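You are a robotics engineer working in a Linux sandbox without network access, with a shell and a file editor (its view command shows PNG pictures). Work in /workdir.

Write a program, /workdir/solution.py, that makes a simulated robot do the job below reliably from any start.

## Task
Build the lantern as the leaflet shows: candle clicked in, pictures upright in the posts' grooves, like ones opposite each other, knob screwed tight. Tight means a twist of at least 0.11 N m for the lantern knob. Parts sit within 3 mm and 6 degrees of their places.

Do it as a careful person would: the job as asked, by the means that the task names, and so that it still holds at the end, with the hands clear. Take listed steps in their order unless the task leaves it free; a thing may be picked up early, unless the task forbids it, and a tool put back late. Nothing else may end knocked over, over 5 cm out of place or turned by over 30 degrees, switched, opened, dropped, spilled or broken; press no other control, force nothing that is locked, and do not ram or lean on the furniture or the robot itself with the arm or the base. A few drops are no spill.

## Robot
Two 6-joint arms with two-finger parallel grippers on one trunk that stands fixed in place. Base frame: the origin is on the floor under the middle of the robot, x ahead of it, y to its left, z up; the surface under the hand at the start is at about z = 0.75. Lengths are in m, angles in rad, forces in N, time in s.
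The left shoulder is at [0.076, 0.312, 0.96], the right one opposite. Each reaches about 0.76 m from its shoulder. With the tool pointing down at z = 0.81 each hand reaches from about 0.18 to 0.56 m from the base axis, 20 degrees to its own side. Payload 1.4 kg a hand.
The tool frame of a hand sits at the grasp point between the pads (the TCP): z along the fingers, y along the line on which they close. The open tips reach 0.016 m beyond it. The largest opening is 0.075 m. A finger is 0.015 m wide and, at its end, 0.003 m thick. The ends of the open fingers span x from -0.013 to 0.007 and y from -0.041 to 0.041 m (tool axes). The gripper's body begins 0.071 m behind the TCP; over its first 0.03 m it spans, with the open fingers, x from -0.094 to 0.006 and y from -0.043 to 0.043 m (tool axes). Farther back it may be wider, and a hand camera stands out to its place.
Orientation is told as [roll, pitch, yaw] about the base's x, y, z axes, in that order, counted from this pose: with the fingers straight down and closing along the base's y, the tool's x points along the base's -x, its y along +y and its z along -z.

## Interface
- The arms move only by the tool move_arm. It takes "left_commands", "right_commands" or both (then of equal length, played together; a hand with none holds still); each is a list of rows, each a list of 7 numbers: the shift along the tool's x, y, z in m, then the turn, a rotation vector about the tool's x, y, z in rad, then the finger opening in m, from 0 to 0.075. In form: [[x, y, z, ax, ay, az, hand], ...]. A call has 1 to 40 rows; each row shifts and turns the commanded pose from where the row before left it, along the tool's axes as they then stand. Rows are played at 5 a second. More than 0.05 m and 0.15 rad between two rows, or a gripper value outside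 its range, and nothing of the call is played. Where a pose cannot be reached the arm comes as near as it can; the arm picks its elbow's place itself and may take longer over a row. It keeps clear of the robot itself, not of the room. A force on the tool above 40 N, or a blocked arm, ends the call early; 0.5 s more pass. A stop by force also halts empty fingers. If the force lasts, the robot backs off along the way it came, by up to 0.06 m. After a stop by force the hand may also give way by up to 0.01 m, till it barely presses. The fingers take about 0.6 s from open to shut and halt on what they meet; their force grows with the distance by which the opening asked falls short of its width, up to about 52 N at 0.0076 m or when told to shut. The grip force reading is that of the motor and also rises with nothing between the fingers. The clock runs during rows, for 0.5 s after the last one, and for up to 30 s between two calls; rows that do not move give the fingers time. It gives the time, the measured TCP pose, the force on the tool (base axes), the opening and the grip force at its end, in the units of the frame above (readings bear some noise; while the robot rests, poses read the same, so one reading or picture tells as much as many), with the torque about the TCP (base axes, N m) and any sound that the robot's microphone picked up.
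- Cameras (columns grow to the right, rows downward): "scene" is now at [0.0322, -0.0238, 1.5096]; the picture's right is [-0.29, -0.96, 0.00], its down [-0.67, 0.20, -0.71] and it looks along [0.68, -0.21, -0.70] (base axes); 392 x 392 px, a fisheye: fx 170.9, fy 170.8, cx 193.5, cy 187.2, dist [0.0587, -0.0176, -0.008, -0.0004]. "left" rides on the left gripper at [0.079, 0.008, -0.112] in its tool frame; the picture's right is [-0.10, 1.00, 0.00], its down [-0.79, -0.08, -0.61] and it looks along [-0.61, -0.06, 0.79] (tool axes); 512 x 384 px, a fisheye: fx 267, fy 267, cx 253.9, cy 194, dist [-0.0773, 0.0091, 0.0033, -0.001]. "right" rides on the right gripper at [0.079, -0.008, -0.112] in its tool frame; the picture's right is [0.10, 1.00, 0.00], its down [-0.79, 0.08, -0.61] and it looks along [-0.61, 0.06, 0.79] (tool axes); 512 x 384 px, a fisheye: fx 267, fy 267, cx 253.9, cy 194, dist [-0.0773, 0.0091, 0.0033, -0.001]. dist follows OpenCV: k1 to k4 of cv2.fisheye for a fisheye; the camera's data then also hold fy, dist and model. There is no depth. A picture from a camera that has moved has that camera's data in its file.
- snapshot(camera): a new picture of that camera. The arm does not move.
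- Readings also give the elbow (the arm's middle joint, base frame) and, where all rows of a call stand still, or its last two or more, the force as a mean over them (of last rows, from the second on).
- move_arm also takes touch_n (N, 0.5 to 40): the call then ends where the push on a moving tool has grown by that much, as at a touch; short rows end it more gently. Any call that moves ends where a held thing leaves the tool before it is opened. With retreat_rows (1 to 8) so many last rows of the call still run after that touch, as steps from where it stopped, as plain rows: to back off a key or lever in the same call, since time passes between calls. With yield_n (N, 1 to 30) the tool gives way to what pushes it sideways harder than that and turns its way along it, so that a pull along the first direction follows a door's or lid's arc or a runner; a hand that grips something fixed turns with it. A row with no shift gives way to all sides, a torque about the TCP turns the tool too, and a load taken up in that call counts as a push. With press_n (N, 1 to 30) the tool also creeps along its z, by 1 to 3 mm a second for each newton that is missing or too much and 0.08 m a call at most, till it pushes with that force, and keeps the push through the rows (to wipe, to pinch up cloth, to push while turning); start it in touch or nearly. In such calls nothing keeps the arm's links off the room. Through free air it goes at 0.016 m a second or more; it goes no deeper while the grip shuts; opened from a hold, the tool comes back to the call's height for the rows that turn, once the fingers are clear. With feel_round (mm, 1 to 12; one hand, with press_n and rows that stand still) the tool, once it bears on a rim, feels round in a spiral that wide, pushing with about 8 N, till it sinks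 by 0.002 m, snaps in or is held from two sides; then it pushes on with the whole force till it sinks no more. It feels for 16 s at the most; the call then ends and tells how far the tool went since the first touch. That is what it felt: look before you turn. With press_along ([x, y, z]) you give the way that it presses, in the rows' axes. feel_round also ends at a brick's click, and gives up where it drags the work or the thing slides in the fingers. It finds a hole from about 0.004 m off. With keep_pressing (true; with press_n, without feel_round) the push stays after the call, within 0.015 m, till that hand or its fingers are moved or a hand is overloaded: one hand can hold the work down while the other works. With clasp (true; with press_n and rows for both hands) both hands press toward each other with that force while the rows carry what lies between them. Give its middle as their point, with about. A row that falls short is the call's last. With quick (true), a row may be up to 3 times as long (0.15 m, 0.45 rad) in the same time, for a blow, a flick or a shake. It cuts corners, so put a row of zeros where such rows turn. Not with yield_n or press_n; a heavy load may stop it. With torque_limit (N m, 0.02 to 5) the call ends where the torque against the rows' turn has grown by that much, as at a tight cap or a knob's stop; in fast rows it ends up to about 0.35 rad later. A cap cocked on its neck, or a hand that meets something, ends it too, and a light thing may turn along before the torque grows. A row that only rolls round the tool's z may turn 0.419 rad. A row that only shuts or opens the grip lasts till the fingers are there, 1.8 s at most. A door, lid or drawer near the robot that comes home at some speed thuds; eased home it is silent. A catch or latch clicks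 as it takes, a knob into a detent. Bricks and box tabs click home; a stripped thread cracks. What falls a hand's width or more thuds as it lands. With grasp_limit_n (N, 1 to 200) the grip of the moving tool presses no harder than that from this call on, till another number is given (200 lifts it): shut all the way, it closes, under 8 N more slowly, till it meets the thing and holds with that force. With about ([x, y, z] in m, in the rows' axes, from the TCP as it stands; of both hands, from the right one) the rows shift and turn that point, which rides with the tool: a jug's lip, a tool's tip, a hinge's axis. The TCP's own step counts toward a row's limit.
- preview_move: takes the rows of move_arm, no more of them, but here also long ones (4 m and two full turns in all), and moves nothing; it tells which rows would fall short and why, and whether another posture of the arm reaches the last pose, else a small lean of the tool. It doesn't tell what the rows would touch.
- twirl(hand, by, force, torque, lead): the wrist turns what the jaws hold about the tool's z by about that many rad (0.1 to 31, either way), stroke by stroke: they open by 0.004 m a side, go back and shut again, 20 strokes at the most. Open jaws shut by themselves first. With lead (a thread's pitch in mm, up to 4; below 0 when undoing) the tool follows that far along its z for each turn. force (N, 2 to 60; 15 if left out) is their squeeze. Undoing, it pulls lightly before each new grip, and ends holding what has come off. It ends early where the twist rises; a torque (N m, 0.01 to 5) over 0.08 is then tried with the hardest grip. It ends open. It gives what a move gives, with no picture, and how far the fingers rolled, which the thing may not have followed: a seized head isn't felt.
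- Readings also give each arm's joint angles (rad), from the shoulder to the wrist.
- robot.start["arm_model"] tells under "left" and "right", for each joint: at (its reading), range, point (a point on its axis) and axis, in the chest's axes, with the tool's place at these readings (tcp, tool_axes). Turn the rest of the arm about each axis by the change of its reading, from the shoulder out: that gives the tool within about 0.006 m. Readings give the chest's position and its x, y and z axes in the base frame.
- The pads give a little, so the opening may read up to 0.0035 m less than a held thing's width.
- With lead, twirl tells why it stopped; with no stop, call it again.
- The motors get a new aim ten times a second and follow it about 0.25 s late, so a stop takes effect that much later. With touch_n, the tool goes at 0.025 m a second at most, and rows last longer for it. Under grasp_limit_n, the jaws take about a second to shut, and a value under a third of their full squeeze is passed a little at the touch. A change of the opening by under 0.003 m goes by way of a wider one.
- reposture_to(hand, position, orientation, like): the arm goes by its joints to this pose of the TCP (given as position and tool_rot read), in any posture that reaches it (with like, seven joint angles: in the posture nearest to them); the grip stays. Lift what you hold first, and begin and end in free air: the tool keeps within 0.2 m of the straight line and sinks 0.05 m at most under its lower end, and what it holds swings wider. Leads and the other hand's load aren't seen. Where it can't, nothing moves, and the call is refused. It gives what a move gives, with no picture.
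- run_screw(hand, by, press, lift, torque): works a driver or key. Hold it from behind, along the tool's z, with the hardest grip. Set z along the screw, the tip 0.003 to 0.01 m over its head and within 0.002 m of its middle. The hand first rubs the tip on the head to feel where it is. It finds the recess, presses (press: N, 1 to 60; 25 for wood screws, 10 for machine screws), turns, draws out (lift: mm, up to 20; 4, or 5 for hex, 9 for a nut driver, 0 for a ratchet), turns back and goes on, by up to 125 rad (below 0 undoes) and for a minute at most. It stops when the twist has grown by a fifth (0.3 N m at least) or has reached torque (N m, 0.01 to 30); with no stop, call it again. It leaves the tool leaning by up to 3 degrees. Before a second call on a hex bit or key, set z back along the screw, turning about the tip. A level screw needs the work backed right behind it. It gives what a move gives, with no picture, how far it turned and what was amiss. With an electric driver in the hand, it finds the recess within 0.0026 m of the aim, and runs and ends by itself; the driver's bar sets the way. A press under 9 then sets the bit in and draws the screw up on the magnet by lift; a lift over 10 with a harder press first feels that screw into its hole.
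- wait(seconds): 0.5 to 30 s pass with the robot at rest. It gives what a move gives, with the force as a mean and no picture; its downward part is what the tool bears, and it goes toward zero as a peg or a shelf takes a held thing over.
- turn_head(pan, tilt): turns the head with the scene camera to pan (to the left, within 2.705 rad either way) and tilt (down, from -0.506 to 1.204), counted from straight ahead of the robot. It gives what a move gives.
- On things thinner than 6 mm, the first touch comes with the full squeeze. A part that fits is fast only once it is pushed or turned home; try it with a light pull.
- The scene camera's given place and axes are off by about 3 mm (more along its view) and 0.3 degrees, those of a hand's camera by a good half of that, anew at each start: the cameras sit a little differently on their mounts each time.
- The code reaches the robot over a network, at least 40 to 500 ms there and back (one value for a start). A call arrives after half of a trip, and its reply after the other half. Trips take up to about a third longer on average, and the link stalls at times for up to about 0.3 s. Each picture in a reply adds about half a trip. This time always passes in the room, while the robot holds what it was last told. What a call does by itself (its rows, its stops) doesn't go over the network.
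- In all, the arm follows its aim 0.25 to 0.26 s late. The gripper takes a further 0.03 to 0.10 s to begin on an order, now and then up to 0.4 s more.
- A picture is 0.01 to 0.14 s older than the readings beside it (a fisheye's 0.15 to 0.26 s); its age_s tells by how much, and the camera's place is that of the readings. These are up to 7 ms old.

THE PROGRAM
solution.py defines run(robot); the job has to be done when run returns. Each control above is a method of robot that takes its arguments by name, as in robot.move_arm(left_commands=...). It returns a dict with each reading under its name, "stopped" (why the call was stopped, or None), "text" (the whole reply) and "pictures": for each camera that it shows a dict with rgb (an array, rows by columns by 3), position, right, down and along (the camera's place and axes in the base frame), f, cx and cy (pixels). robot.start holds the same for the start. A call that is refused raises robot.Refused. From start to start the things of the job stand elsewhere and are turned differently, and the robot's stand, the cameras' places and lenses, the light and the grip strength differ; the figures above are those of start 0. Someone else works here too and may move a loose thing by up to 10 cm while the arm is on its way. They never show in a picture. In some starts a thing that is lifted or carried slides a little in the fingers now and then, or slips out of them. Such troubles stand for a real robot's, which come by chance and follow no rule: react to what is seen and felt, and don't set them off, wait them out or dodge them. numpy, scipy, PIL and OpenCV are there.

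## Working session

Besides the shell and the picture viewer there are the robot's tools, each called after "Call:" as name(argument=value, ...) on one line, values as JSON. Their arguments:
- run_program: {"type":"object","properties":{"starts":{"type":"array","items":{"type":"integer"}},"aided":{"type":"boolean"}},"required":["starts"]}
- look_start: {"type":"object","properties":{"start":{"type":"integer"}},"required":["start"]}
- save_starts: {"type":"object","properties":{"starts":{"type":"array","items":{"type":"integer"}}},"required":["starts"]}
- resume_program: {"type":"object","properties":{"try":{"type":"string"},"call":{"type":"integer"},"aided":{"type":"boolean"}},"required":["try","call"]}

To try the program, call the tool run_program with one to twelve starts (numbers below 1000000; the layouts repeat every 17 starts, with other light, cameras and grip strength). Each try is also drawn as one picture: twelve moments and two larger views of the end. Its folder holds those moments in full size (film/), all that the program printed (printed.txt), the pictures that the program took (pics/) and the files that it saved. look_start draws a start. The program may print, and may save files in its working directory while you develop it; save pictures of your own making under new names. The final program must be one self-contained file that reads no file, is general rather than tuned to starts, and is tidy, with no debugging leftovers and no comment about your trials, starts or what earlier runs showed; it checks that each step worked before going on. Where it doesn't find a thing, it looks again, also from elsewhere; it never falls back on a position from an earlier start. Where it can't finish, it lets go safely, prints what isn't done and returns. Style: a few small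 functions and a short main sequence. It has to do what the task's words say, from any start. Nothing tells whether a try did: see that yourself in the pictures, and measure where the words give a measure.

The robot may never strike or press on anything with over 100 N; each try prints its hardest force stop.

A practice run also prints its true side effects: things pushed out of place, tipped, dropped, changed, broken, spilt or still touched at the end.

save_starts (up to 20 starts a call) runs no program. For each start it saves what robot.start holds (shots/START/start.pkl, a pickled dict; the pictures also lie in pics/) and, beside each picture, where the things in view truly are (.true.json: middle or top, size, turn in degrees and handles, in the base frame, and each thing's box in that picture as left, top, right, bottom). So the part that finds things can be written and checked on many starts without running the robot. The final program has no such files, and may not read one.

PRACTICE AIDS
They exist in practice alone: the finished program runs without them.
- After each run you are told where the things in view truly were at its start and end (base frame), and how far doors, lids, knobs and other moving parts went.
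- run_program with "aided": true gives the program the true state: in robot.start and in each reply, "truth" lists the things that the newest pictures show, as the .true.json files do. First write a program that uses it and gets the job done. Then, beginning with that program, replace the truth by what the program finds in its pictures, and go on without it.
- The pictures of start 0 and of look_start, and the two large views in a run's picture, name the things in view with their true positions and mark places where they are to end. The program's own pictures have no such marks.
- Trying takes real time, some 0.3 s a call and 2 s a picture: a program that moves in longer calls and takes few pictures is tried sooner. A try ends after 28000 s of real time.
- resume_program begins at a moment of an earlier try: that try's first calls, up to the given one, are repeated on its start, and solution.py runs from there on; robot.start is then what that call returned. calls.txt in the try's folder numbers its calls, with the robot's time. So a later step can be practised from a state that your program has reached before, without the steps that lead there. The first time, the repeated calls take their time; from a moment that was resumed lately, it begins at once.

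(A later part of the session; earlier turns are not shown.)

```bash
cd /workdir; cat src/e_arm.py src/f_bench.py
```

```text
# ---------------------------------------------------------------- the arms

BAND = np.array([6, 17, 12, 12, 11, 11]) * 1e-3      # friction holds a joint this far from its aim (rad)
STIFFNESS = np.array([80, 80, 80, 10, 10, 10.0])     # N m per rad
SLACK = spread(0.7, 0.7, 0.7, 0.25, 0.25, 0.25)


class Arm(Node):
    """An arm's true tool pose: its readings, with joint offsets, sag and a shift that the filter learns."""
    size = 21

    def __init__(self, world, robot, name):
        super().__init__(world, name)
        self.robot, self.side, self.q = robot, SIDE[name], np.zeros(6)
        self.set(None, np.eye(4), SLACK)
        self.errors[6:12] = 0, 0.001, 0.001, 0.012, 0.012, 0
        sigmas = np.r_[np.array([0.7, 1, 1.5, 2.5, 2.5, 2.5]) * DEG, 0, 0.002, 0.003, 0.006, 0.006, 0.003, 0.01, 0.004, 0.005]
        world.cov[self.slot[6:], self.slot[6:]] = sigmas ** 2
        self.camera = Node(world, name + ' camera')
        mount = at(0.079, 0.0077 * self.side, -0.1122, (90 + 5.6 * self.side) * DEG) @ turn(0, -37.73 * DEG)
        self.camera.set(self, mount, spread(1.2, 1.2, 1.2, 0.2, 0.2, 0.2))
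        picture = robot.start['pictures'][name]
        self.camera.grey = table_colour(picture)
        self.read(robot.start)
        self.camera_to_tool = inv(picture_pose(picture)) @ forward(self.side, self.q)[0]
        self.aim, self.grip = self.q, OPEN
        self.centre, self.way = np.zeros(6), np.zeros(6)

    def bearing(self, point):
        return np.arctan2(point[1] - 0.3 * self.side, point[0] - 0.06)

    def load(self, q):
        """The torque of the arm's own weight on each joint."""
        T, points, axes = forward(self.side, q)
        centres = np.array([points[1:3].mean(0), points[2:4].mean(0), points[3], points[4], put(T, [-0.03, 0, -0.1])])
        weights = np.outer([1.2, 1.0, 0.4, 0.4, 0.8], [0, 0, -9.8])
        return np.array([np.cross(centres - points[j], weights)[np.clip(j - 1, 0, 4):].sum(0) @ axes[j] for j in range(6)])

    def truly(self, q, load):
        T, points, axes = forward(self.side, q + self.errors[:6] + self.errors[6:12] * load)
        return at(*self.errors[12:]) @ T @ self.local, np.c_[np.cross(points, axes), axes].T

    @property
    def pose(self):
        return self.truly(self.q, self.weight)[0]

    def rates(self):
        J, screws = super().rates(), self.truly(self.q, self.weight)[1]
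        J[:, self.slot[6:]] = np.c_[screws, screws * self.weight, np.eye(6)[:, :3]]
        return J

    def joints_for(self, T):
        """The joint readings at which the tool truly has the pose T."""
        q = backward(self.side, at(*-self.errors[12:]) @ T @ inv(self.local))
        return q - self.errors[:6] - self.errors[6:12] * self.load(q)

    def note(self, reading):
        """Takes a new tool pose from the readings. The play in the joints changes as they move."""
        q = backward(self.side, reading)
        kept, slot = np.exp(-np.abs(q - self.q).max() / 0.1), self.slot[:6]
        self.world.cov[slot] *= kept
        self.world.cov[:, slot] *= kept
        self.loosen((1 - kept ** 2) * SLACK)
        self.local, self.q, self.weight = twist(kept * untwist(self.local)), q, self.load(q)

    def read(self, reply):
        T = at(*reply[self.name + '_position'])
        T[:3, :3] = Rotation.from_euler('xyz', reply[self.name + '_tool_rot']).as_matrix()
        self.note(T @ DOWN)
        self.opening, self.torque = reply[self.name + '_opening'], reply[self.name + '_torque'][2]
        self.shape = hand_shape(round(self.opening / MM))
        self.world.sounds += re.findall('snap|pop', reply.get('text', '').partition('heard')[2])

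    def sync(self):
        """Gives the arm its aim anew, since the rows' small errors add up."""
        T = forward(self.side, self.aim)[0] @ DOWN
        with contextlib.suppress(self.robot.Refused):
            self.read(self.robot.reposture_to(hand=self.name, position=T[:3, 3].tolist(), like=np.insert(self.aim, 2, 0).tolist(),
                                              orientation=Rotation.from_matrix(T[:3, :3]).as_euler('xyz').tolist()))

    def rows(self, aims):
        """Rows of move_arm that take the arm's aim through these joint angles."""
        rows, last = [], self.aim
        for aim in aims:
            step = untwist(inv(forward(self.side, last)[0]) @ forward(self.side, aim)[0])
            count = int(max(norm(step[:3]) / 0.04, norm(step[3:]) / 0.12)) + 1
            poses = [forward(self.side, q)[0] for q in np.linspace(last, aim, count + 1)]
            rows += [[*untwist(inv(a) @ b).tolist(), self.grip] for a, b in zip(poses, poses[1:])]
            last = aim
        return rows

    def play(self, aims, rest=1, **options):
        """Takes the aim through these joint angles. A stop is a failure, unless it is the torque limit's."""
        rows, self.stalled = self.rows(aims) + [[0] * 6 + [self.grip]] * rest, False
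        for first in range(0, len(rows), 40):
            reply = self.robot.move_arm(**{self.name + '_commands': rows[first:first + 40]}, **options)
            self.read(reply)
            if reply['stopped'] or 'out of reach' in reply['text']:
                self.aim, self.stalled, torque = self.q, 'torque_limit' in options and bool(reply['stopped']), self.torque
                self.sync()
                if not self.stalled:
                    raise Failed(f"the {self.name} arm was stopped: {reply['stopped'] or 'out of reach'}")
                self.torque = torque
                return
        self.aim = aims[-1] if len(aims) else self.aim

    def learn(self, miss):
        self.centre = np.clip(self.centre + 0.4 * miss, -0.02, 0.02)

    def give(self, q, point, force):
        """How far the joints give way when the point that rides with the tool pushes with this force."""
        T, points, axes = forward(self.side, q)
        return np.cross(axes, put(T, point) - points) @ force / STIFFNESS

    def move(self, path, free=True, push=0.0, **options):
        """Takes the joints through these readings, aiming past each by the friction of its joint, and pushing down (N)."""
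        q, aim, aims, moved = self.q, self.aim, [], np.zeros(6, bool)
        for target in path:
            moves = np.abs(target - q) > 2e-3
            self.way, q, moved = np.where(moves, np.sign(target - q), self.way), np.where(moves, target, q), moved | moves
            aims.append(np.where(moved, target + self.centre + self.way * BAND + self.give(target, np.zeros(3), [0, 0, -push]), aim))
        far = np.abs(q - self.q) > 0.04
        self.play(aims, **options)
        if free:
            self.learn(far * (path[-1] - self.q))

    def line(self, *poses, step=8 * MM, free=True, **options):
        """Moves the tool straight through these true poses."""
        path = []
        for start, T in zip((self.pose, *poses), poses):
            shift = untwist(inv(start) @ T)
            count = int(max(norm(shift[:3]), 0.2 * norm(shift[3:])) / step) + 1
            path += [self.joints_for(start @ twist(shift * k / count)) for k in range(1, count + 1)]
        self.move(path, free, **options)

    def settle(self, T, point, tolerance=1 * MM, tries=4):
        """Brings the point that rides with the tool to where the pose T has it. The joints stick over
        small moves, so each try backs off a little and comes in again from above."""
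        for _ in range(tries):
            miss = put(self.pose, point) - put(T, point)
            if norm(miss * [1, 1, 0.5]) < tolerance and norm(untwist(inv(T) @ self.pose)[3:]) < tolerance / 0.07:
                return
            q = self.joints_for(T)
            descent = q - self.joints_for(at(z=5 * MM) @ T)
            self.way = np.where(descent < -1e-3, -1, 1)
            run_up, aim = self.way * np.maximum(np.abs(descent), 0.6 * BAND), q + self.centre + self.way * BAND
            back = aim - run_up - 2 * self.way * BAND
            self.play([back, back, aim - run_up, aim - run_up / 2, aim])
            self.learn(q - self.q)

    def press(self, point, *stages, rows=5):
        """Each stage is a pose and a force: the arm aims as far beyond the pose as makes the point
        that rides with the tool push with that force. Whether that did its work is for the caller to see."""
        aims = [self.aim]
        for T, force in stages:
            q = self.joints_for(T)
            give = self.give(q, point, force)
            aims += list(np.linspace(aims[-1], q + self.centre + give + np.clip(give, -BAND, BAND), rows + 1)[1:])
        with contextlib.suppress(Failed):
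            self.play(aims[1:])

    def relax(self):
        """Aims at where the arm stands, so that it pushes on nothing."""
        self.play([self.q + self.centre])

    def fingers(self, opening, limit=200):
        self.grip = float(opening)
        self.play([], rest=3, grasp_limit_n=limit)


# ---------------------------------------------------------------- finding things and getting about

PINCH = at(-2 * MM, 0, 7 * MM)       # the middle of the pads, in the tool's axes
ELBOW_ROOM = 35 * MM                 # the robot keeps its hands this much farther apart than their shapes ask


def in_fingers(part, *sigmas):
    """Covariance of a held part's pose from its standard errors about the pads, in the tool's axes."""
    A = adjoint(inv(part.local) @ PINCH)
    return A @ spread(*sigmas) @ A.T


def strain(q):
    """How awkward a posture is."""
    return np.inf if leeway(q) < 0.03 else 0.15 / (leeway(q) + 0.05) + 0.15 / (q[2] - 0.3) ** 2 + 0.3 * (q[4] - np.pi / 2) ** 2 + 0.05 * q[5] ** 2


class Bench(World):
    """The table with the kit on it, the robot at it, and what is known of both."""

    def __init__(self, robot):
        super().__init__()
        self.robot, self.body, self.head, self.leaflet = robot, Node(self, 'robot'), Node(self, 'scene'), Node(self, 'leaflet')
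        self.body.known = True
        self.arms = [Arm(self, robot, name) for name in SIDE]
        self.rack, self.base, self.candle, self.frame, self.large, self.small, self.knob = (
            Node(self, name) for name in ('rack', 'base', 'candle', 'top frame', 'large roof', 'small roof', 'knob'))
        self.posts = [Node(self, 'post') for _ in range(4)]
        self.panels = [Node(self, kind + ' panel') for kind in ('blossom', 'fish', 'fish', 'blossom')]

    def other(self, arm):
        return self.arms[arm is self.arms[0]]

    def snapshot(self, camera):
        name = camera.name.split()[0]
        picture = self.robot.snapshot(camera=name)['pictures'][name]
        if camera is self.head:
            camera.local, camera.grey = picture_pose(picture), table_colour(picture)
        else:
            camera.parent.note(picture_pose(picture) @ camera.parent.camera_to_tool)
        return View(picture, camera)

    def look(self, arm):
        """Fits the things near the arm's camera to a new picture; view.seen tells which were where they should be."""
        view = self.snapshot(arm.camera)
        near = [t for t in self.things() if t.name in SEEN and norm((t.pose - arm.camera.pose)[:3, 3]) < 0.45]
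        view.seen = {}
        for thing in sorted(near, key=lambda t: list(SEEN).index(t.name)):
            if thing.parent is self.rack and not self.rack.sighted:
                continue
            thing.loosen(spread(0.05, 0.05, 0.05, 0.03, 0.03, 0.03))
            if thing.parent in self.arms and not (thing.parent is arm and thing in self.panels):     # that one shows edge on
                self.follow(view, thing, in_fingers(thing, 6, 0.2, 6, 0.3, 12, 0.3))
            score = self.fit(view, [thing], SEEN[thing.name]) if thing.sighted else self.fit(view, thing.family(), SEEN[thing.name], 0.4)
            if score is not None:
                view.seen[thing] = score >= SEEN[thing.name]
                thing.sighted |= view.seen[thing]
        arm.sighted |= any(view.seen.values())
        return view

    def candidates(self, view, part, rests=(UPRIGHT,)):
        """The ways in which the view may show the part on the table, the best first: match, foot and rest."""
        before, found = (part.parent, part.local, part.rest, part.known, self.cov.copy()), []
        for rest in rests:
            wide = max(6, np.ptp(put(rest, part.shape.points)[:, 0]) / MM / 10)
            yaws = np.arange(0, 360, 30 if part is self.rack else 20) if part is self.rack or rest is not UPRIGHT else (
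                [0] if part.name in ROUND else np.arange(0, 90, 22.5))
            middle = put(rest, part.shape.points[part.shape.skin(view.camera.parent)][-1]) * (part is self.candle)
            for spot, yaw in itertools.product(self.spots(view, part, rest, 4 if part.name in ROUND else 2), yaws):
                part.stand(at(*spot, 0, yaw * DEG) @ at(*-middle), rest, spread(wide, wide, 2, *[LEAN.get(part.name, 1)] * 2, 9))
                score, pose = self.fit(view, part.family(), share=0.4), self.trial[self.nodes.index(part)][0]
                found += [(score, pose @ inv(rest), rest)] if score else []
        part.parent, part.local, part.rest, part.known, self.cov = before
        found.sort(key=lambda f: -f[0])
        return [f for i, f in enumerate(found) if all(norm((f[1] - g[1])[:2, 3]) > 0.03 for g in found[:i])]

    def obstacles(self, arm, without=()):
        """What the hand must keep clear of; by more, as long as it has not seen how true its readings are."""
        return [(t.shape.grown(ELBOW_ROOM if t in self.arms else 0 if arm.sighted or t is self.body else 25 * MM), t.pose)
                for t in self.things() if t not in arm.family() and t not in without]

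    def bodies(self, arm, T):
        """The hand and what it holds, with the tool at the pose T."""
        held = [(t.shape, T @ inv(arm.pose) @ t.pose) for t in arm.family()[1:] if t.shape]
        return [(hand_shape(round(max(arm.grip, arm.opening) / MM)), T)] + held

    def route(self, arm, T):
        """Joint angles along a clear way to the pose T, if one is found: ways grow from both ends, by chance, till two can be joined."""
        start, goal, obstacles = arm.q, arm.joints_for(T), self.obstacles(arm)
        if leeway(goal) < 0:
            raise Failed(f'the {arm.name} arm does not reach far enough')

        def room(q):
            return gap(self.bodies(arm, arm.truly(q, arm.weight)[0]), obstacles, 16 * MM)

        def leg(a, b):
            return np.linspace(a, b, int(np.abs((b - a) * [1, 1, 1, 0.7, 0.6, 0.4]).max() / 0.025) + 2)[1:]

        def clear(a, b):
            return all(room(q) > min(15 * MM, *(g - 1.5 * MM + 0.03 * norm(q - end) for end, g in ends)) for q in RNG.permutation(leg(a, b)))

        ends, ways = [(start, room(start)), (goal, room(goal))], ([[start]], [[goal]])
        for attempt in range(600):
            mine, theirs = ways[attempt % 2], ways[1 - attempt % 2]
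            way = mine[int(len(mine) * RNG.random() ** 2)]
            if attempt:
                shift = RNG.normal([0, 0, 0.05], min(0.005 * attempt, 0.06))
                way = way + [arm.joints_for(at(*shift) @ arm.truly(way[-1], arm.weight)[0])]
                if leeway(way[-1]) < 0 or not clear(way[-2], way[-1]):
                    continue
                mine.append(way)
            for other in (theirs[0], theirs[-1]):
                if clear(way[-1], other[-1]):
                    stops = (way + other[::-1])[::-1 if attempt % 2 else 1]
                    return np.concatenate([[a, *leg(a, b)[::-2][::-1]] for a, b in zip(stops, stops[1:])])[1:]

    def travel(self, arm, T, insist=True):
        """Takes the tool to the pose T; where it must, the other arm makes room."""
        path = self.route(arm, T)
        if path is None and insist:
            self.park(self.other(arm))
            path = self.route(arm, T)
        if path is None:
            raise Failed(f'the {arm.name} arm finds no clear way')
        arm.move(path)
        arm.sync()

    def park(self, arm):
        arm.grip = arm.grip if len(arm.family()) > 2 else OPEN
        T = tool(0.2, 0.56 * arm.side, 1.0, 1.0 * arm.side, 0.3)
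        if norm((arm.pose - T)[:3, 3]) > 0.03:
            self.travel(arm, T, insist=False)

    def viewpoints(self, arm, point, tilt, swing, avoid):
        """Clear tool poses from which the camera sees the point: near it, and about at this tilt and swing."""
        options, obstacles = [], self.obstacles(arm) + list(avoid)
        blinds = [t for t in self.things() if t not in arm.family() and t.shape.distance(put(inv(t.pose), [point]))[0] > 15 * MM]
        for t, s in itertools.product(np.arange(-10, 51, 10) * DEG, np.arange(-90, 91, 15) * DEG):
            turned = tool(0, 0, 0, arm.bearing(point) + s, t)
            for distance, (u, v) in itertools.product(np.arange(0.19, 0.4, 0.03), ((0, -0.3), (0, -0.6), (0.55, -0.3), (-0.55, -0.3))):
                T = at(*point - put(turned @ arm.camera.local, distance * unit(np.array([u, v, 1])))) @ turned
                options.append((strain(backward(arm.side, T)) + 20 * distance + 3 * (u * u + (v + 0.3) ** 2)
                                + 3 * (t - tilt) ** 2 + 3 * (s - swing) ** 2, T))
        for cost, T in sorted(options, key=lambda o: o[0]):
            if (cost < np.inf and T[2, 3] > TABLE + 0.1 and all(gap([(hand_shape(75), T)], [o]) >= 0.02 for o in obstacles[::-1])
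                    and leeway(arm.joints_for(T)) > 0.03 and not hidden(T @ arm.camera.local, point[None], blinds)[0]):
                yield T

    def face(self, arm, point, tilt=10 * DEG, swing=0.0, avoid=()):
        """Points the arm's camera at the point and looks."""
        arm.grip = OPEN
        for T in itertools.islice(self.viewpoints(arm, np.array(point), tilt, swing, avoid), 0, 12, 3):
            try:
                self.travel(arm, T, insist=False)
                return self.look(arm)
            except Failed as trouble:
                print(trouble)
        raise Failed(f'the {arm.name} camera finds no place to look from')

    def guesses(self, part, rests):
        """Where to look for a part: where it was, where the head camera may show it, then all over the table."""
        if part.known:
            yield part.foot[:2, 3]
        for arm in self.arms:
            self.park(arm)
        for _, foot, _ in self.candidates(self.snapshot(self.head), part, rests)[:3]:
            yield foot[:2, 3]
        yield from itertools.product((self.edge + 0.3, self.edge + 0.1), (0.5, 0.3, 0.1, -0.1, -0.3, -0.5))

    def look_at(self, place, swing=0.0):
        """Looks at this place on the table with the nearer free hand."""
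        arm = min(self.arms, key=lambda a: (len(a.family()) > 2, -a.side * place[1]))
        if norm(self.other(arm).pose[:2, 3] - place) < 0.25:
            self.park(self.other(arm))
        return self.face(arm, [*place, TABLE + 0.02], swing=swing * arm.side)

    def spot(self, view, part, rests=(UPRIGHT,), near=None):
        """Takes the part to be where it matches the view best, if it matches anywhere (or near this place)."""
        before, part.sighted = heading(part.pose), False
        for score, foot, rest in self.candidates(view, part, rests):
            if score >= SEEN[part.name] and (near is None or norm(foot[:2, 3] - near) < 0.18):
                if part is self.base:
                    foot = foot @ turn(2, before - heading(foot) - wrap(before - heading(foot), np.pi / 2))
                part.stand(foot, rest, spread(6, 6, 2 if rest is UPRIGHT else 4, *[LEAN.get(part.name, 1)] * 2, 4))
                return True

    def locate(self, part, rests=(UPRIGHT,)):
        """Makes sure with a hand camera where the part is: a new find counts once a second view bears it out."""
        for place in self.guesses(part, rests):
            with contextlib.suppress(Failed):
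                for swing in (0, -0.6, 0.3):
                    view = self.look_at(place, swing)
                    if view.seen.get(part):
                        return
                    if not self.spot(view, part, rests, place):
                        break
                    place = part.foot[:2, 3]
        raise Failed(f'the {part.name} is not to be seen')

    def shade(self, view, part, points):
        """The logarithm of the colour at those of the part's points that show, else nan."""
        points = put(part.pose, points * MM)
        uv = project(view.picture, put(inv(view.camera.pose), points))
        shows = usable(view.picture, uv) & ~hidden(view.camera.pose, points, self.things())
        return np.where(shows[:, None], lookup(view.log, uv), np.nan)

    def grooves(self, view, post):
        """For each face of the post: how much the view speaks for a dark groove down its middle."""
        for k in range(4):
            face = turn(2, k * np.pi / 2)
            lines = [put(face, [(8.3, y, z) for z in range(25, 105, 2)]) for y in (-5, 0, 5)]
            one, middle, two = (self.shade(view, post, line)[:, 0] for line in lines)
            sight = unit(put(inv(post.pose @ face), view.camera.pose[:3, 3])[:2])
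            yield np.nansum((np.minimum(one, two) - middle).clip(-0.1, 0.3) - 0.1) * (sight[0] > 0.6)

    def read_rack(self):
        """Looks which way the posts' grooves face, from as many sides as that takes, and which picture each panel bears."""
        arm, dark, blue = self.arms[0], 0, []
        face = np.array([(x, y, z) for x in range(-30, 31, 6) for y in (-1.8, 1.8) for z in range(30, 95, 6)])
        for x, direction in ((-0.1, -20), (0.03, -30), (-0.02, -65), (-0.1, 0), (-0.04, -10), (0.02, -10), (-0.06, -85)):
            point = put(self.rack.pose, [x, -0.06, 0.07])
            view = self.face(arm, point, swing=direction * DEG - arm.bearing(point))
            dark += np.array([np.fromiter(self.grooves(view, post), float) * bool(view.seen.get(post)) for post in self.posts])
            blue.append([self.shade(view, panel, face) @ [0, -1, 1] for panel in self.panels])
            turns = dark + np.roll(dark, -1, axis=1)
            if len(blue) >= 3 and np.diff(np.sort(turns))[:, -1].min() > 7:
                break
        for post, best in zip(self.posts, turns.argmax(1)):
            post.shape = SHAPES['post']
            post.set(self.rack, post.local @ turn(2, best * np.pi / 2), spread(1, 1, 0.5, 1, 1, 2))
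        for rank, i in enumerate(np.argsort(np.nanmedian(blue, axis=(0, 2)))):
            self.panels[i].name = 'fish panel' if rank < 2 else 'blossom panel'
            self.panels[i].shape = SHAPES[self.panels[i].name]

    def overview(self):
        """Finds the larger things in the head camera's picture, and the near edge of the table."""
        view = self.snapshot(self.head)
        grid = table_grid()[:60, 100:160]
        light = lookup(view.log[..., 1], project(view.picture, put(inv(self.head.pose), grid)))
        self.edge = grid[np.argmax(np.median(np.diff(light, axis=0), axis=1)), 0, 0]
        for i, (post, panel) in enumerate(zip(self.posts, self.panels)):
            post.shape = SHAPES['plain post']
            post.set(self.rack, at(0.052 * i - 0.100, -0.085, 0.008), spread(0.7, 0.7, 0.5, 1, 1, 2))
            panel.set(self.rack, at(0.052 * i - 0.102, 0.04, 0.006, np.pi / 2), spread(1.5, 0.7, 0.5, 2, 0.3, 1))
        for part in (self.rack, self.base, self.frame, self.large, self.small, self.knob, self.candle):
            self.spot(view, part)
            self.leaflet.local, self.leaflet.known = at(*self.rack.pose[:2, 3], TABLE), self.rack.known

    def survey(self):
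        """Finds all parts: from the head first, then from close by."""
        for arm in self.arms:
            arm.sync()
            self.park(arm)
        self.robot.turn_head(pan=-0.15, tilt=1.0)
        self.overview()
        self.locate(self.base)
        self.face(self.arms[int(self.base.pose[1, 3] >= 0)], self.base.pose[:3, 3])
        self.locate(self.rack)
        self.read_rack()
        for part in (self.frame, self.large, self.small, self.knob, self.candle):
            if not part.sighted:
                self.locate(part)
```

```bash
cd /workdir; cat src/d_world.py src/b_shapes.py
```

```text
# ---------------------------------------------------------------- the filter

class Node:
    """A thing with a pose in its parent's axes. Its entries in the filter are small changes of that pose."""
    size = 6

    def __init__(self, world, name, parent=None):
        self.world, self.name, self.parent = world, name, parent
        self.local, self.rest = np.eye(4), UPRIGHT
        self.shape, self.errors = SHAPES.get(name), np.zeros(self.size - 6)
        self.known = self.sighted = False
        self.slot = np.arange(self.size) + len(world.cov)
        world.cov = np.pad(world.cov, (0, self.size))
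        world.nodes.append(self)

    @property
    def pose(self):
        return self.local if self.parent is None else self.parent.pose @ self.local

    def rates(self):
        """How the pose moves, in the base frame, with each entry of the filter."""
        J = np.zeros((6, len(self.world.cov))) if self.parent is None else self.parent.rates()
        J[:, self.slot[:6]] += adjoint(self.pose)
        return J

    def set(self, parent, local, cov):
        self.parent, self.local, self.known = parent, local, True
        self.world.cov[self.slot[:6]] = self.world.cov[:, self.slot[:6]] = 0
        self.loosen(cov)

    def stand(self, foot, rest, cov):
        """Takes the thing to rest on the table: foot is a level pose there, rest the thing's pose in its axes."""
        A, self.rest = adjoint(inv(rest)), rest
        self.set(None, at(*foot[:2, 3], TABLE + 2 * MM, heading(foot)) @ rest, A @ cov @ A.T)

    @property
    def foot(self):
        return self.pose @ inv(self.rest)

    def loosen(self, cov):
        self.world.cov[np.ix_(self.slot[:6], self.slot[:6])] += cov

    def family(self):
        return [self] + [m for n in self.world.nodes if n.parent is self and n.known for m in n.family()]


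class World:
    def __init__(self):
        self.nodes, self.cov, self.trial, self.sounds, self.edge = [], np.zeros((0, 0)), [], [], 0.0

    def things(self):
        return [n for n in self.nodes if n.shape and n.known and (n.parent is None or n.parent.known)]

    def state(self):
        return [(n.local, n.errors) for n in self.nodes]

    def move_to(self, state, change):
        for n, (local, errors) in zip(self.nodes, state):
            n.local, n.errors = local @ twist(change[n.slot[:6]]), errors + change[n.slot[6:]]

    def edges(self, view, node):
        """The node's edge points that show in the view, and how their pixels move with the filter's entries."""
        shape, camera = node.shape, view.camera
        T = inv(camera.pose) @ node.pose
        sight = inv(T)[:3, 3] - shape.points
        front1, front2 = (sight * shape.face1).sum(1) > 0, (sight * shape.face2).sum(1) > 0
        shows = (shape.kind == SHARP) & ((front1 != front2) | (front1 & shape.crease))
        i = np.flatnonzero(shows & usable(view.picture, project(view.picture, put(T, shape.points))))
        i = i[~hidden(camera.pose, put(node.pose, shape.points[i]), self.things())]
        points = shape.points[i]
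        uv = project(view.picture, put(T, points))
        slopes = np.stack([project(view.picture, put(T, points + 1e-5 * e)) - uv for e in np.eye(3)], -1) / 1e-5
        normal = unit(np.einsum('nij,nj->ni', slopes, shape.along[i]))[:, ::-1] * [1, -1]
        outward = np.einsum('ni,nij,nj->n', normal, slopes, shape.face1[i] + shape.face2[i])
        rates = np.concatenate([slopes, np.cross(points[:, None], slopes)], -1)
        return dict(uv=uv, normal=normal * np.where(outward < 0, -1, 1)[:, None], share=np.full(len(i), 1 / max(1, shows.sum())),
                    colour=shape.colour[i], outline=(front1 != front2)[i], height=points[:, 2],
                    rates=rates @ adjoint(inv(node.pose)) @ (node.rates() - camera.rates()))

    def tone(self, view, node):
        """From 0 to 1: do those faces of the node that show have their colours?"""
        shape, skin, T = node.shape, node.shape.skin(view.camera.parent), inv(view.camera.pose) @ node.pose
        front = (unit(inv(T)[:3, 3] - shape.points) * shape.face1).sum(1) > 0.2
        i = np.flatnonzero(skin & front & usable(view.picture, project(view.picture, put(T, shape.points))))
        i = i[~hidden(view.camera.pose, put(node.pose, shape.points[i]), self.things())]
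        uv, colours = project(view.picture, put(T, shape.points[i])), shape.colour[i]
        if not node.sighted and set(colours) != set(shape.colour[skin]):
            return 0.0
        tones = [lookup(view.likeness[c], uv[colours == c]).mean() for c in np.unique(colours)]
        return np.sqrt(min(0.2, (max if node.sighted else min)(tones, default=1)) / 0.2)

    def fit(self, view, nodes, needed=np.inf, share=0.15):
        """Fits the nodes to the view and tells how well they match, or None if less than share of them
        shows. A match of at least needed goes into the filter."""
        def all_edges():
            parts = [self.edges(view, node) for node in nodes]
            return {key: np.concatenate([p[key] for p in parts]) for key in parts[0]}

        state, edges = self.state(), all_edges()
        self.trial = state
        if edges['share'].sum() < share * len(nodes):
            return None
        change, score = view.search(edges, self.cov), 0
        for reach in (3, 2, 2, None):
            self.move_to(state, change)
            edges = all_edges()
            if edges['share'].sum() < share * len(nodes):
                break
            if reach is None:
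                tones = [1 if n.parent and n.parent.name in SIDE else self.tone(view, n) for n in nodes]
                score = view.match(edges, edges['uv'][None], 1).mean() * np.mean(tones)
                if nodes[0].name in ROUND and not nodes[0].sighted and view.camera.parent:
                    score *= min(1, np.mean(np.abs(view.offsets(edges, 3)[0]) < 0.8) / 0.65)
                break
            offsets, plain = view.offsets(edges, reach)
            weights = plain ** 2 / (1 + (4 * offsets / reach) ** 2)
            weights *= 4 / (1 + weights.sum() / 40)
            A = np.einsum('ni,nij->nj', edges['normal'], edges['rates'])
            cov = self.cov @ inv(np.eye(len(self.cov)) + (A.T * weights) @ A @ self.cov)
            change = cov @ (A.T * weights) @ (offsets + A @ change)
        self.trial = self.state()
        if score >= needed:
            self.cov = (cov + cov.T) / 2
        else:
            self.move_to(state, 0 * change)
        return score

    def follow(self, view, node, cov):
        """Allows for a move of about cov, if the node matches the view clearly better after one."""
        before, still = self.cov.copy(), self.fit(view, [node])
        if still is not None:
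            node.loosen(cov)
            needed = max(still + 0.07, SEEN[node.name])
            if (self.fit(view, [node], needed) or 0) < needed:
                self.cov = before

    def spots(self, view, node, rest, count):
        """Places on the table where the view shows patches of the node's colours, in their sizes."""
        others = [t for t in self.things() if t not in node.family() and t.name != 'rack']
        skin, merit = node.shape.skin(view.camera.parent) & (node.shape.colour != hues('wax')), 1
        for colour in np.unique(node.shape.colour[skin]):
            points = put(rest, node.shape.points[node.shape.colour == colour])
            grid = table_grid(TABLE + 2 * MM + np.median(put(rest, node.shape.points[skin & (node.shape.colour == colour)])[:, 2]))
            uv = project(view.picture, put(inv(view.camera.pose), grid))
            taken = hidden(view.camera.pose, grid.reshape(-1, 3), others, 5 * MM).reshape(uv.shape[:2])
            likeness = lookup(view.likeness[colour], uv) * (usable(view.picture, uv) & ~taken & (grid[..., 0] > self.edge))
            radius = np.ptp(points[:, 0]) / 2 / (5 * MM)
            span = np.arange(-int(1.5 * radius + 6), int(1.5 * radius + 6) + 1)
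            out = np.hypot(span[:, None], span)
            patch, ring = out < radius, np.abs(out - max(5, 1.5 * radius + 2)) < 1.5
            around = cv2.dilate(likeness, np.uint8(ring)) if radius < 4 else cv2.filter2D(likeness, -1, ring / ring.sum())
            merit = merit * (cv2.filter2D(likeness, -1, patch / patch.sum()) + 0.01) * (1 - around)
        peaks = merit == ndimage.maximum_filter(merit, 9)
        return grid[peaks][np.argsort(-merit[peaks])[:count], :2]


def gap(bodies, obstacles, least=0.03):
    """The least distance between the bodies and the obstacles (shapes with poses), up to least."""
    for (shape, T), (other, U) in itertools.product(bodies, obstacles):
        V = inv(U) @ T
        if other.distance(put(V, shape.middle[None]))[0] < shape.radius + least:
            least = min(least, other.distance(put(V, shape.points[::3])).min(), shape.distance(put(inv(V), other.points[::3])).min())
    return least


def hidden(camera, points, things, margin=-0.2 * MM):
    """Which points the things hide from a camera at this pose."""
    lost, eye = np.zeros(len(points), bool), camera[:3, 3]
    rays, ranges = unit(points - eye), norm(points - eye, axis=1)
    for thing in (t for t in things if t.name != 'robot'):
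        T, radius = thing.pose, thing.shape.radius + margin
        middle = put(T, thing.shape.middle) - eye
        depth = rays @ middle
        near = ~lost & (middle @ middle - depth ** 2 < radius ** 2) & (depth - radius < ranges)
        if near.any():
            T = inv(T)
            lost[near] = thing.shape.hides(put(T, eye), put(T, points[near]), 1.8 * MM if thing.name in SIDE else margin)
    return lost


# ---------------------------------------------------------------- models of the things (mm)

# colour against the table's: mean and deviation of log red/green, log blue/green and log green
COLOURS = {'brown': ((0.33, -0.12, -1.05), (0.12, 0.09, 0.45)), 'red': ((0.85, -0.2, -1.15), (0.22, 0.16, 0.4)),
           'green': ((-0.45, -0.2, -0.4), (0.18, 0.1, 0.3)), 'brass': ((0.23, -0.8, -0.6), (0.12, 0.28, 0.45)),
           'yellow': ((0.23, -0.8, -0.3), (0.1, 0.3, 0.35)), 'white': ((0.01, -0.05, 0.45), (0.05, 0.06, 0.17)),
           'paper': ((0.12, -0.11, -0.15), (0.06, 0.07, 0.3)), 'wood': ((0.17, -0.26, -0.03), (0.06, 0.08, 0.3)),
           'flame': ((0.38, -0.85, -0.5), (0.1, 0.26, 0.45)), 'black': ((0.0, 0.05, -1.7), (0.1, 0.12, 0.5)),
           'wax': ((0.025, -0.07, 0.0), (0.04, 0.06, 0.55))}
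SHARP, SOFT, SKIN = range(3)       # kinds of lines: edges that show, lines that don't, lines that show a face's colour
CORNERS = np.array([(1, 1), (-1, 1), (-1, -1), (1, -1)])


def hues(*names):
    return np.array([list(COLOURS).index(name) for name in names])


def box(length, width=None, x=0, y=0):
    return CORNERS * [length / 2, (width or length) / 2] + [x, y]


def disc(diameter, sides=24):
    angles = np.arange(sides) * 2 * np.pi / sides
    return diameter / 2 * np.c_[np.cos(angles), np.sin(angles)]


def block(colour, outline, z0, z1, top=None, shows='lusft'):
    """A prism or frustum; shows tells what can be made out: lower, upper and side edges, faces, top."""
    A, B = (np.c_[o, np.full(len(o), z)] * MM for o, z in ((outline, z0), (outline if top is None else top, z1)))
    A2, B2 = np.roll(A, -1, 0), np.roll(B, -1, 0)
    faces, up = unit(np.cross(B2 - A, B - A2)), np.tile([0, 0, 1.0], (len(A), 1))
    lines = {'l': (A, A2, faces, -up), 'u': (B, B2, faces, up), 's': (A, B, faces, np.roll(faces, 1, 0)),
             'f': ((A + B) / 2, (A2 + B2) / 2, faces, faces), 't': (0.7 * B + 0.3 * B.mean(0), 0.7 * B2 + 0.3 * B.mean(0), up, up)}
    edges = [(*line, colour, SOFT if key not in shows else SKIN if key in 'ft' else SHARP)
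             for key in lines for line in zip(*lines[key])]
    bounds = np.r_[np.eye(3), -np.eye(3)]
    planes = np.r_[ConvexHull(np.r_[A, B]).equations, np.c_[bounds, -(np.r_[A, B] @ bounds.T).max(0)]]
    return edges, np.unique(planes.round(6), axis=0)


def hole(outline, z):
    A = np.c_[outline, np.full(len(outline), z)] * MM
    return [(a, b, (0, 0, 1), (0, 0, 1), 'black', SHARP) for a, b in zip(A, np.roll(A, -1, 0))], None


def stressed(piece, times):
    """The edges that show of a piece, so many times over: short edges must hold their own against long ones."""
    return [edge for edge in piece[0] if edge[-1] == SHARP] * times, None


class Shape:
    """Convex solids, and points along their edges with the edge's direction and its two faces."""

    def __init__(self, *pieces, step=2 * MM):
        solids = [solid for _, solid in pieces if solid is not None]
        self.planes, self.firsts = np.concatenate(solids), np.cumsum([0] + [len(s) for s in solids[:-1]])
        start, end, face1, face2, colour, kind = map(np.array, zip(*(e for edges, _ in pieces for e in edges)))
        counts = np.maximum(1, np.round(norm(end - start, axis=1) / step - 0.6)).astype(int)
        i = np.repeat(np.arange(len(counts)), counts)
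        share = np.concatenate([np.arange(1, n + 1) / (n + 1) for n in counts])
        self.points = start[i] + share[:, None] * (end - start)[i]
        self.along, self.face1, self.face2 = unit(end - start)[i], face1[i], face2[i]
        self.colour, self.kind = hues(*colour)[i], kind[i]
        bend = (self.face1 * self.face2).sum(1)
        self.crease = (bend < 0.8) | (bend > 0.99999)
        self.middle = (self.points.min(0) + self.points.max(0)) / 2
        self.radius = norm(self.points - self.middle, axis=1).max()

    def skin(self, close):
        """The points whose colour tells the thing. The candle is a white spot from afar, a flame on wax from close by."""
        return (self.kind == SKIN) & ~np.isin(self.colour, hues('white') if close else hues('flame', 'wax'))

    def grown(self, margin):
        shape = copy.copy(self)
        shape.planes, shape.radius = self.planes - [0, 0, 0, margin], self.radius + margin
        return shape

    def distance(self, points):
        """Roughly how far each point lies outside (below 0: inside)."""
        return np.maximum.reduceat(self.planes[:, :3] @ points.T + self.planes[:, 3:], self.firsts).min(0)

    def hides(self, eye, points, margin):
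        """Which lines of sight pass through one of the solids, grown by the margin."""
        rate = self.planes[:, :3] @ (points - eye).T + 1e-12
        cut = (margin - self.planes @ np.r_[eye, 1])[:, None] / rate
        leaves = np.minimum.reduceat(np.where(rate > 0, cut, 1), self.firsts)
        enters = np.maximum.reduceat(np.where(rate < 0, cut, 0), self.firsts)
        return (np.minimum(leaves, 1) > np.maximum(enters, 0)).any(0)


def roof(width, eave, collar, z0, z1):
    return Shape(block('green', box(width), 0, eave, shows='lu'), block('green', box(width), eave, 0.6 * z0, box(collar), 'f'),
                 block('red', box(collar), z0, z1), hole(box(14.6), z1))


def post_shape(section):
    return Shape(block('red', section, 11.3, 112, shows='lusf'), block('red', box(6.8), 0, 11.3, shows='s'),
                 block('red', box(6.8), 112, 121.3, shows='s'), block('red', box(6.8), 121.3, 123, box(5.5), 'u'),
                 stressed(block('red', section, 11.3, 112, shows='l'), 7), stressed(block('red', section, 11.3, 112, shows='u'), 2))


@functools.lru_cache(None)
def hand_shape(opening):
    """Fingers, body, wrist and camera in the tool's axes, at an opening in mm."""
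    levels = [(-69, 8, -94, 22), (-55, 10, -75, 21), (-30, 7.5, -36, 13.6), (-5, 5, -21.4, 8), (15.5, 6.5, -5.5, 3)]
    pieces = [block('black', box(100, 86, -44), -101, -71), block('black', box(75, 75, -44), -200, -101),
              block('black', box(46, 50, 90), -155, -118)]
    for sign in (1, -1):
        rings = [(box(near - far, thick, (near + far) / 2, sign * (opening + thick) / 2), z) for z, near, far, thick in levels]
        pieces += [block('black', a, z0, z1, b) for (a, z0), (b, z1) in zip(rings, rings[1:])]
    return Shape(*pieces, step=5 * MM)


PITCH = 46.1
POST_SECTION = np.array([(8, 8), (2, 8), (2, 4), (-2, 4), (-2, 8), (-8, 8), (-8, -8), (8, -8), (8, -2), (4, -2), (4, 2), (8, 2)])
SHAPES = {
    'base': Shape(block('brown', box(132), 0, 8), block('brown', box(120), 8, 21), block('brass', disc(41), 21, 30, shows='lus'),
                  hole(disc(36.8), 30), *(hole(box(7.6) + PITCH * c, 21) for c in CORNERS)),
    'candle': Shape(block('wax', disc(34), 0, 33), block('white', disc(34), 32, 33, shows='t'),
                    block('flame', disc(5, 12), 35, 40, disc(8.6, 12), 's'),
                    block('flame', disc(8.6, 12), 40, 47, disc(6, 12), 'sf'), block('flame', disc(6, 12), 47, 55, disc(1, 12), 's')),
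    'post': post_shape(POST_SECTION),
    'plain post': post_shape(box(16)),
    'blossom panel': Shape(block('paper', box(83, 3), 0, 100, shows='lusf')),
    'fish panel': Shape(block('yellow', box(83, 3), 0, 100, shows='lusf')),
    'top frame': Shape(block('brown', box(116), 0, 11), block('brown', box(13.6), 11, 75, shows='lusf'),
                       block('brass', disc(4.5, 12), 75, 89, shows='lus'),
                       *(hole(box(size) + pitch * c, 11) for size, pitch in ((7.6, PITCH), (25, 21.6)) for c in CORNERS)),
    'large roof': roof(146, 2, 34, 22, 36),
    'small roof': roof(94, 1, 26, 18, 30),
    'knob': Shape(block('brass', disc(20), 0, 16, shows='lsf'), block('brass', disc(27.4), 16, 27),
                  block('brass', disc(26), 27, 32, disc(10), 'sf'), block('brass', disc(10), 32, 38, disc(4), 'sf')),
    'rack': Shape(block('wood', box(280, 230), 0, 4, shows='ut'), block('wood', box(205, 39, -22, -85), 4, 20, shows='lus'),
                  *(block('wood', box(14, 68, 52 * i - 102, 40), 4, 20, shows='') for i in range(4)), step=5 * MM),
    'leaflet': Shape(block('white', box(120, 410, 260, -275), 0, 250, box(10, 410, 300, -275)), step=20 * MM),
    'robot': Shape(block('black', box(400, 1000, -45), 700, 890), block('black', box(100, 100, -60), 890, 1400),
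                   block('black', box(900, 2000, 580), 700, 750),
                   *(block('black', disc(130, 8) + [60, y], 890, 1020) for y in (300, -300)), step=50 * MM),
}
# the match at which a thing counts as seen, in the order in which things are fitted to a picture
SEEN = {'base': 0.6, 'large roof': 0.7, 'top frame': 0.6, 'small roof': 0.7, 'rack': 0.45, 'post': 0.5,
        'fish panel': 0.45, 'blossom panel': 0.4, 'knob': 0.55, 'candle': 0.38}
ROUND = ('candle', 'knob')
LEAN = {'base': 0.1, 'rack': 0.1, 'candle': 5, 'knob': 3}      # by how many degrees a thing may stand askew, if not by 1
UPRIGHT = np.eye(4)
LYING = {'candle': at(-0.0165, 0, 0.017) @ turn(1, np.pi / 2), 'knob': at(-0.02, 0, 0.01) @ turn(1, 81 * DEG),
         'post': at(-0.0615, 0, 0.008) @ turn(1, np.pi / 2)}
```

```bash
cd /workdir; cat src/a_geometry.py src/c_view.py; ls runs | tail -30; cat dev/rp.py dev/build.py dev/b.sh
```

```text
"""Builds the lantern kit with two arms.

Every part has a block model. The models are fitted to the pictures, and one Kalman filter keeps
the poses of the parts together with the errors of the arms and cameras. Grips and paths are
planned on these models, and every step is checked by a new look.
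"""
import collections
import contextlib
import copy
import functools
import itertools
import re

import cv2
import numpy as np
from numpy.linalg import inv, norm
from scipy import ndimage
from scipy.spatial import ConvexHull
from scipy.spatial.transform import Rotation

MM, DEG = 1e-3, np.pi / 180
TABLE = 0.75
OPEN = 0.075
SIDE = {'left': 1, 'right': -1}
RNG = np.random.default_rng(0)


class Failed(Exception):
    """A step did not work."""


# ---------------------------------------------------------------- poses

def turn(axis, angle):
    """Rotation about x, y or z (0, 1, 2) as a 4 x 4 pose."""
    T, i, j = np.eye(4), (axis + 1) % 3, (axis + 2) % 3
    T[i, i] = T[j, j] = np.cos(angle)
    T[j, i], T[i, j] = np.sin(angle), -np.sin(angle)
    return T


def at(x=0.0, y=0.0, z=0.0, yaw=0.0):
    T = turn(2, yaw)
    T[:3, 3] = x, y, z
    return T


def twist(v):
    """The pose with shift v[:3] and rotation vector v[3:]."""
    T = at(*v[:3])
    T[:3, :3] = cv2.Rodrigues(np.array(v[3:], float))[0]
    return T


def untwist(T):
    return np.r_[T[:3, 3], Rotation.from_matrix(T[:3, :3]).as_rotvec()]


def adjoint(T):
    """Carries a small motion from the axes of T to those that T is given in."""
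    A = np.kron(np.eye(2), T[:3, :3])
    A[:3, 3:] = np.cross(T[:3, 3], T[:3, :3].T).T
    return A


def put(T, points):
    return np.asarray(points) @ T[:3, :3].T + T[:3, 3]


def unit(v):
    return v / np.maximum(norm(v, axis=-1, keepdims=True), 1e-12)


def heading(T):
    return np.arctan2(T[1, 0], T[0, 0])


def wrap(angle, period=2 * np.pi):
    return (angle + period / 2) % period - period / 2


def spread(*sigmas):
    """Covariance of a pose from its standard errors in mm (x, y, z) and degrees (about x, y, z)."""
    return np.diag((np.array(sigmas) * np.repeat([MM, DEG], 3)) ** 2)


# ---------------------------------------------------------------- kinematics

DOWN = np.diag([-1.0, 1, -1, 1])
JOINT_LOW = np.array([-2.58, -1.535, 0.45, -1.535, 0.035, -2.059])
JOINT_HIGH = np.array([3.02, 2.059, 3.054, 1.535, 3.106, 2.059])


def forward(side, q):
    """Tool pose at the joint angles q, with a point on each joint's axis and its direction."""
    links = [(2, -side * q[0], (0.06, 0.3 * side, 0.96), -side), (1, q[1], (0.02, 0, 0), 1),
             (1, q[2] - np.pi / 2, (0, 0, 0.264), 1), (1, q[3] - np.pi / 2, (0.245, 0, 0.06), 1),
             (0, side * (q[4] - np.pi / 2), (0, 0, -0.074), side), (2, side * q[5], (0, 0, 0), side)]
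    T, points, axes = np.eye(4), [], []
    for axis, angle, offset, sense in links:
        T = T @ at(*offset) @ turn(axis, angle)
        points.append(T[:3, 3])
        axes.append(sense * T[:3, axis])
    return T @ DOWN @ at(0.044, 0, 0.1663), np.array(points), np.array(axes)


def backward(side, T):
    """Joint angles for a tool pose; out of reach, the elbow comes out nearly straight."""
    wrist = put(T, [-0.044, 0, -0.1663]) - [0.06, 0.3 * side, 0.96]
    azimuth = np.arctan2(wrist[1], wrist[0])
    Q = turn(2, -azimuth) @ T
    pitch, out = np.arctan2(Q[0, 2], -Q[2, 2]), np.arcsin(np.clip(Q[1, 2], -1, 1))
    u, v = norm(wrist[:2]) - 0.02 - 0.074 * np.sin(pitch), wrist[2] + 0.074 * np.cos(pitch)
    upper, fore = 0.264, np.hypot(0.245, 0.06)
    bend = np.arccos(np.clip((u * u + v * v - upper ** 2 - fore ** 2) / (2 * upper * fore), -1, 0.99))
    shoulder = np.arctan2(u, v) - np.arctan2(fore * np.sin(bend), upper + fore * np.cos(bend))
    elbow = bend + np.arctan2(0.06, 0.245)
    roll = heading(turn(0, -out) @ turn(1, pitch) @ Q @ DOWN)
    return np.array([-side * azimuth, shoulder, elbow, np.pi - pitch - shoulder - elbow,
                     np.pi / 2 + side * out, side * roll])


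def leeway(q):
    """How far the joints are from their ends, the elbow from being nearly straight."""
    return min((q - JOINT_LOW).min(), (JOINT_HIGH - q).min())


def tool(x, y, z, yaw, tilt):
    """Tool pose whose fingers point down, and forward by tilt in the direction yaw."""
    return at(x, y, z, yaw) @ turn(1, -tilt) @ DOWN


# ---------------------------------------------------------------- pictures

def lookup(image, uv):
    flat = uv.reshape(len(uv), -1, 2).astype(np.float32)
    values = cv2.remap(image, flat, None, cv2.INTER_LINEAR, borderMode=cv2.BORDER_REPLICATE)
    return values.reshape(uv.shape[:-1] + image.shape[2:])


def picture_pose(picture):
    U, _, V = np.linalg.svd(np.c_[picture['right'], picture['down'], picture['along']])
    T = at(*picture['position'])
    T[:3, :3] = U @ V
    return T


def project(picture, points):
    """Pixels of points given in the axes of a fisheye camera."""
    radius = np.maximum(np.hypot(points[..., 0], points[..., 1]), 1e-9)
    angle = np.minimum(np.arctan2(radius, points[..., 2]), 1.5)
    bent = angle * np.polyval(np.r_[picture['dist'][::-1], 1], angle ** 2)
    return points[..., :2] * (bent / radius)[..., None] * [picture['f'], picture['fy']] + [picture['cx'], picture['cy']]


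def usable(picture, uv):
    """Which pixels show the room, rather than the lens's rim or the gripper's own body."""
    height, width = picture['rgb'].shape[:2]
    u, v = np.moveaxis(uv, -1, 0)
    inside = (u > 3) & (u < width - 4) & (v > 3) & (v < height - 4) & (np.hypot(u - picture['cx'], v - picture['cy']) < 260)
    return inside & ((width == height) | (v < 260) | (u < 90) | (u > 425))


def table_grid(z=TABLE, step=5 * MM):
    return np.stack(np.meshgrid(np.arange(0.15, 0.8, step), np.arange(-0.7, 0.6, step), [z], indexing='ij'), -1)[:, :, 0]


def table_colour(picture):
    """The colour in which this camera shows the grey table."""
    uv = project(picture, put(inv(picture_pose(picture)), table_grid()[30:100].reshape(-1, 3)))
    colours = lookup(cv2.blur(picture['rgb'].astype(np.float32), (3, 3)), uv[usable(picture, uv)]) + 1
    colours = colours[colours[:, 1] > 0.6 * np.median(colours[:, 1])]
    tints, tint = np.log(colours / colours[:, 1:2]), np.array([0.07, 0, -0.1])
    for width in (0.15, 0.1, 0.06, 0.06):
        alike = np.abs(tints - tint).max(1) < width
        tint = np.median(tints[alike], axis=0)
    return np.median(colours[alike], axis=0).astype(np.float32)


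class View:
    """A picture made ready for matching: its logarithm and how like each colour its pixels are."""

    def __init__(self, picture, camera):
        self.picture, self.camera, self.blurred = picture, camera, {}
        self.image = cv2.GaussianBlur(picture['rgb'].astype(np.float32), (0, 0), 0.6) / camera.grey
        self.log = np.log(self.image + 0.04)
        red, green, blue = np.moveaxis(self.log, -1, 0)
        tone = np.dstack([red - green, blue - green, green])
        self.likeness = np.float32([np.exp(-0.25 * (((tone - mean) / sd) ** 2).sum(2)) for mean, sd in COLOURS.values()])

    def match(self, edges, uv, blur):
        """Per edge point at the pixels uv: is there an edge, with the thing's colour on its inner side?"""
        if blur not in self.blurred:
            stack = self.likeness.reshape(-1, self.log.shape[1])
            self.blurred[blur] = [cv2.GaussianBlur(m, (0, 0), 0.6 * blur) for m in (self.log, stack)]
        log, likeness = self.blurred[blur]
        outer, inner = uv + blur * edges['normal'], uv - blur * edges['normal']
        step = norm(lookup(log, outer) - lookup(log, inner), axis=-1)
        page = np.outer(edges['colour'], [0, len(log)])
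        contrast = lookup(likeness, inner + page) - lookup(likeness, outer + page)
        return step / (step + 0.2) + contrast * edges['outline']

    def search(self, edges, cov):
        """The change of state, among those that cov allows, that lays the edges best on the picture."""
        edges = {key: value[::1 + len(value) // 200] for key, value in edges.items()}
        values, vectors = np.linalg.eigh(cov)
        root = vectors * np.sqrt(values.clip(0))
        motion = (edges['rates'] @ root).reshape(-1, len(cov))
        _, sizes, modes = np.linalg.svd(motion / np.sqrt(len(edges['uv'])), full_matrices=False)
        sizes, modes = sizes[:12], modes[:12]
        tries = np.r_[np.zeros((1, len(sizes))), 1.3 * RNG.normal(size=(1200 if sizes[0] > 3 else 200, len(sizes)))]
        for blur in [b for b in (8, 5, 3, 2) if b < sizes[0] / 2] + [1.4, 1, 1]:
            uv = edges['uv'] + (tries @ modes @ motion.T).reshape(len(tries), -1, 2)
            score = self.match(edges, uv, blur).mean(1) - 0.004 * (tries ** 2).sum(1)
            best = tries[np.argsort(-score)[:20]]
            jitter = RNG.normal(size=(280, len(sizes))) / np.hypot(2, 2 * sizes / blur)
            tries = np.r_[best, np.repeat(best, 14, axis=0) + jitter]
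        return root @ modes.T @ best[0]

    def offsets(self, edges, reach):
        """How far along its normal each edge point is from an edge in the picture, and how plain that is."""
        steps, normal = np.arange(-reach - 1, reach + 1.1, 0.5), edges['normal'][:, None]
        line = edges['uv'][:, None] + steps[:, None] * normal
        profile = np.mean([lookup(self.image, line + k * normal[..., ::-1] * [1, -1]) for k in (-1, 0, 1)], axis=0)
        slope = norm(profile[:, 2:] - profile[:, :-2], axis=2)
        before, here, after = slope[:, :-2], slope[:, 1:-1], slope[:, 2:]
        plain = here / (here + 0.15 * profile[:, 2:-2].mean(2) + 0.025) * ((here > before) & (here >= after))
        pick = np.arange(len(line)), (plain * np.exp(-(steps[2:-2] / reach) ** 2)).argmax(1)
        fraction = 0.25 * (before - after) / np.minimum(before - 2 * here + after, -1e-6)
        return (steps[2:-2] + fraction.clip(-0.5, 0.5))[pick], plain[pick]
024_start0
024_start2
024_start3
024_start6
024_start7
025_start2
026_start17
026_start18
026_start19
026_start20
026_start21
026_start22
026_start23
026_start24
026_start25
026_start26
026_start27
026_start28
027_start29
027_start30
027_start31
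027_start32
027_start33
027_start34
027_start35
027_start36
027_start37
027_start38
027_start39
027_start41
from core import *
_h=open('/workdir/dev/hooks.py').read();NL=[0]
exec(_h[_h.index('def restore'):_h.index('def snapped')])
class _R: start=pickle.load(open('/workdir/shots/0/start.pkl','rb'))
def load(run,i):
    st,h,pic,truth=pickle.load(open(f'/workdir/runs/{run}/st/{i:03d}.pkl','rb'));b=Lantern(_R());restore(b,st);a=b.arms[h=='right']
    return b,a,View(pic,a.camera)
def zoom(b,v,P,half=30,k=7,nodes=None,gamma=0.6):
    uv=project(v.picture,put(inv(v.camera.pose),P));o=np.round(uv).astype(int)
    im=cv2.getRectSubPix(v.picture['rgb'],(2*half+1,2*half+1),(float(o[0]),float(o[1])))[...,::-1]
    im=cv2.resize((np.clip(im/v.camera.grey.mean()/1.1,0,1)**gamma*255).astype(np.uint8),None,fx=k,fy=k,interpolation=cv2.INTER_CUBIC)
    for n in nodes or []:
        for u in (b.edges(v,n)['uv']-o+half+0.5)*k-0.5: cv2.circle(im,tuple(int(a) for a in (u*16).round()),14,(255,255,0),-1,cv2.LINE_AA,4)
    return im[::-1,::-1].copy()
def refit(b,v,a):
    b.snapshot=lambda c:v
    return b.look(a)
import sys,glob
src=''.join(open(f).read() for f in sorted(glob.glob('/workdir/src/[a-z]_*.py')))
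for f in sys.argv[1:]: src+='\n'+(open(f).read() if f.endswith('.py') else f+'\n')
compile(src,'solution.py','exec');open('/workdir/solution.py','w').write(src);print(len(src.split('\n')),'lines')
# usage: [EXP=dev/x.py] b.sh "steps" [checkpoint.pkl or st/NNN.pkl]
cd /workdir; python3 dev/build.py dev/draw.py dev/hooks.py $EXP "def run(robot): dev_run(robot,'$1'.split())"
[ -n "$2" ] && python3 -c "
import zlib,base64,pickle
d=pickle.load(open('$2','rb'));d=d[0] if isinstance(d,tuple) else d
open('solution.py','a').write('CK='+repr(base64.b85encode(zlib.compress(pickle.dumps(d))))+'\n');print('resume at call',d['n'])"
true
```

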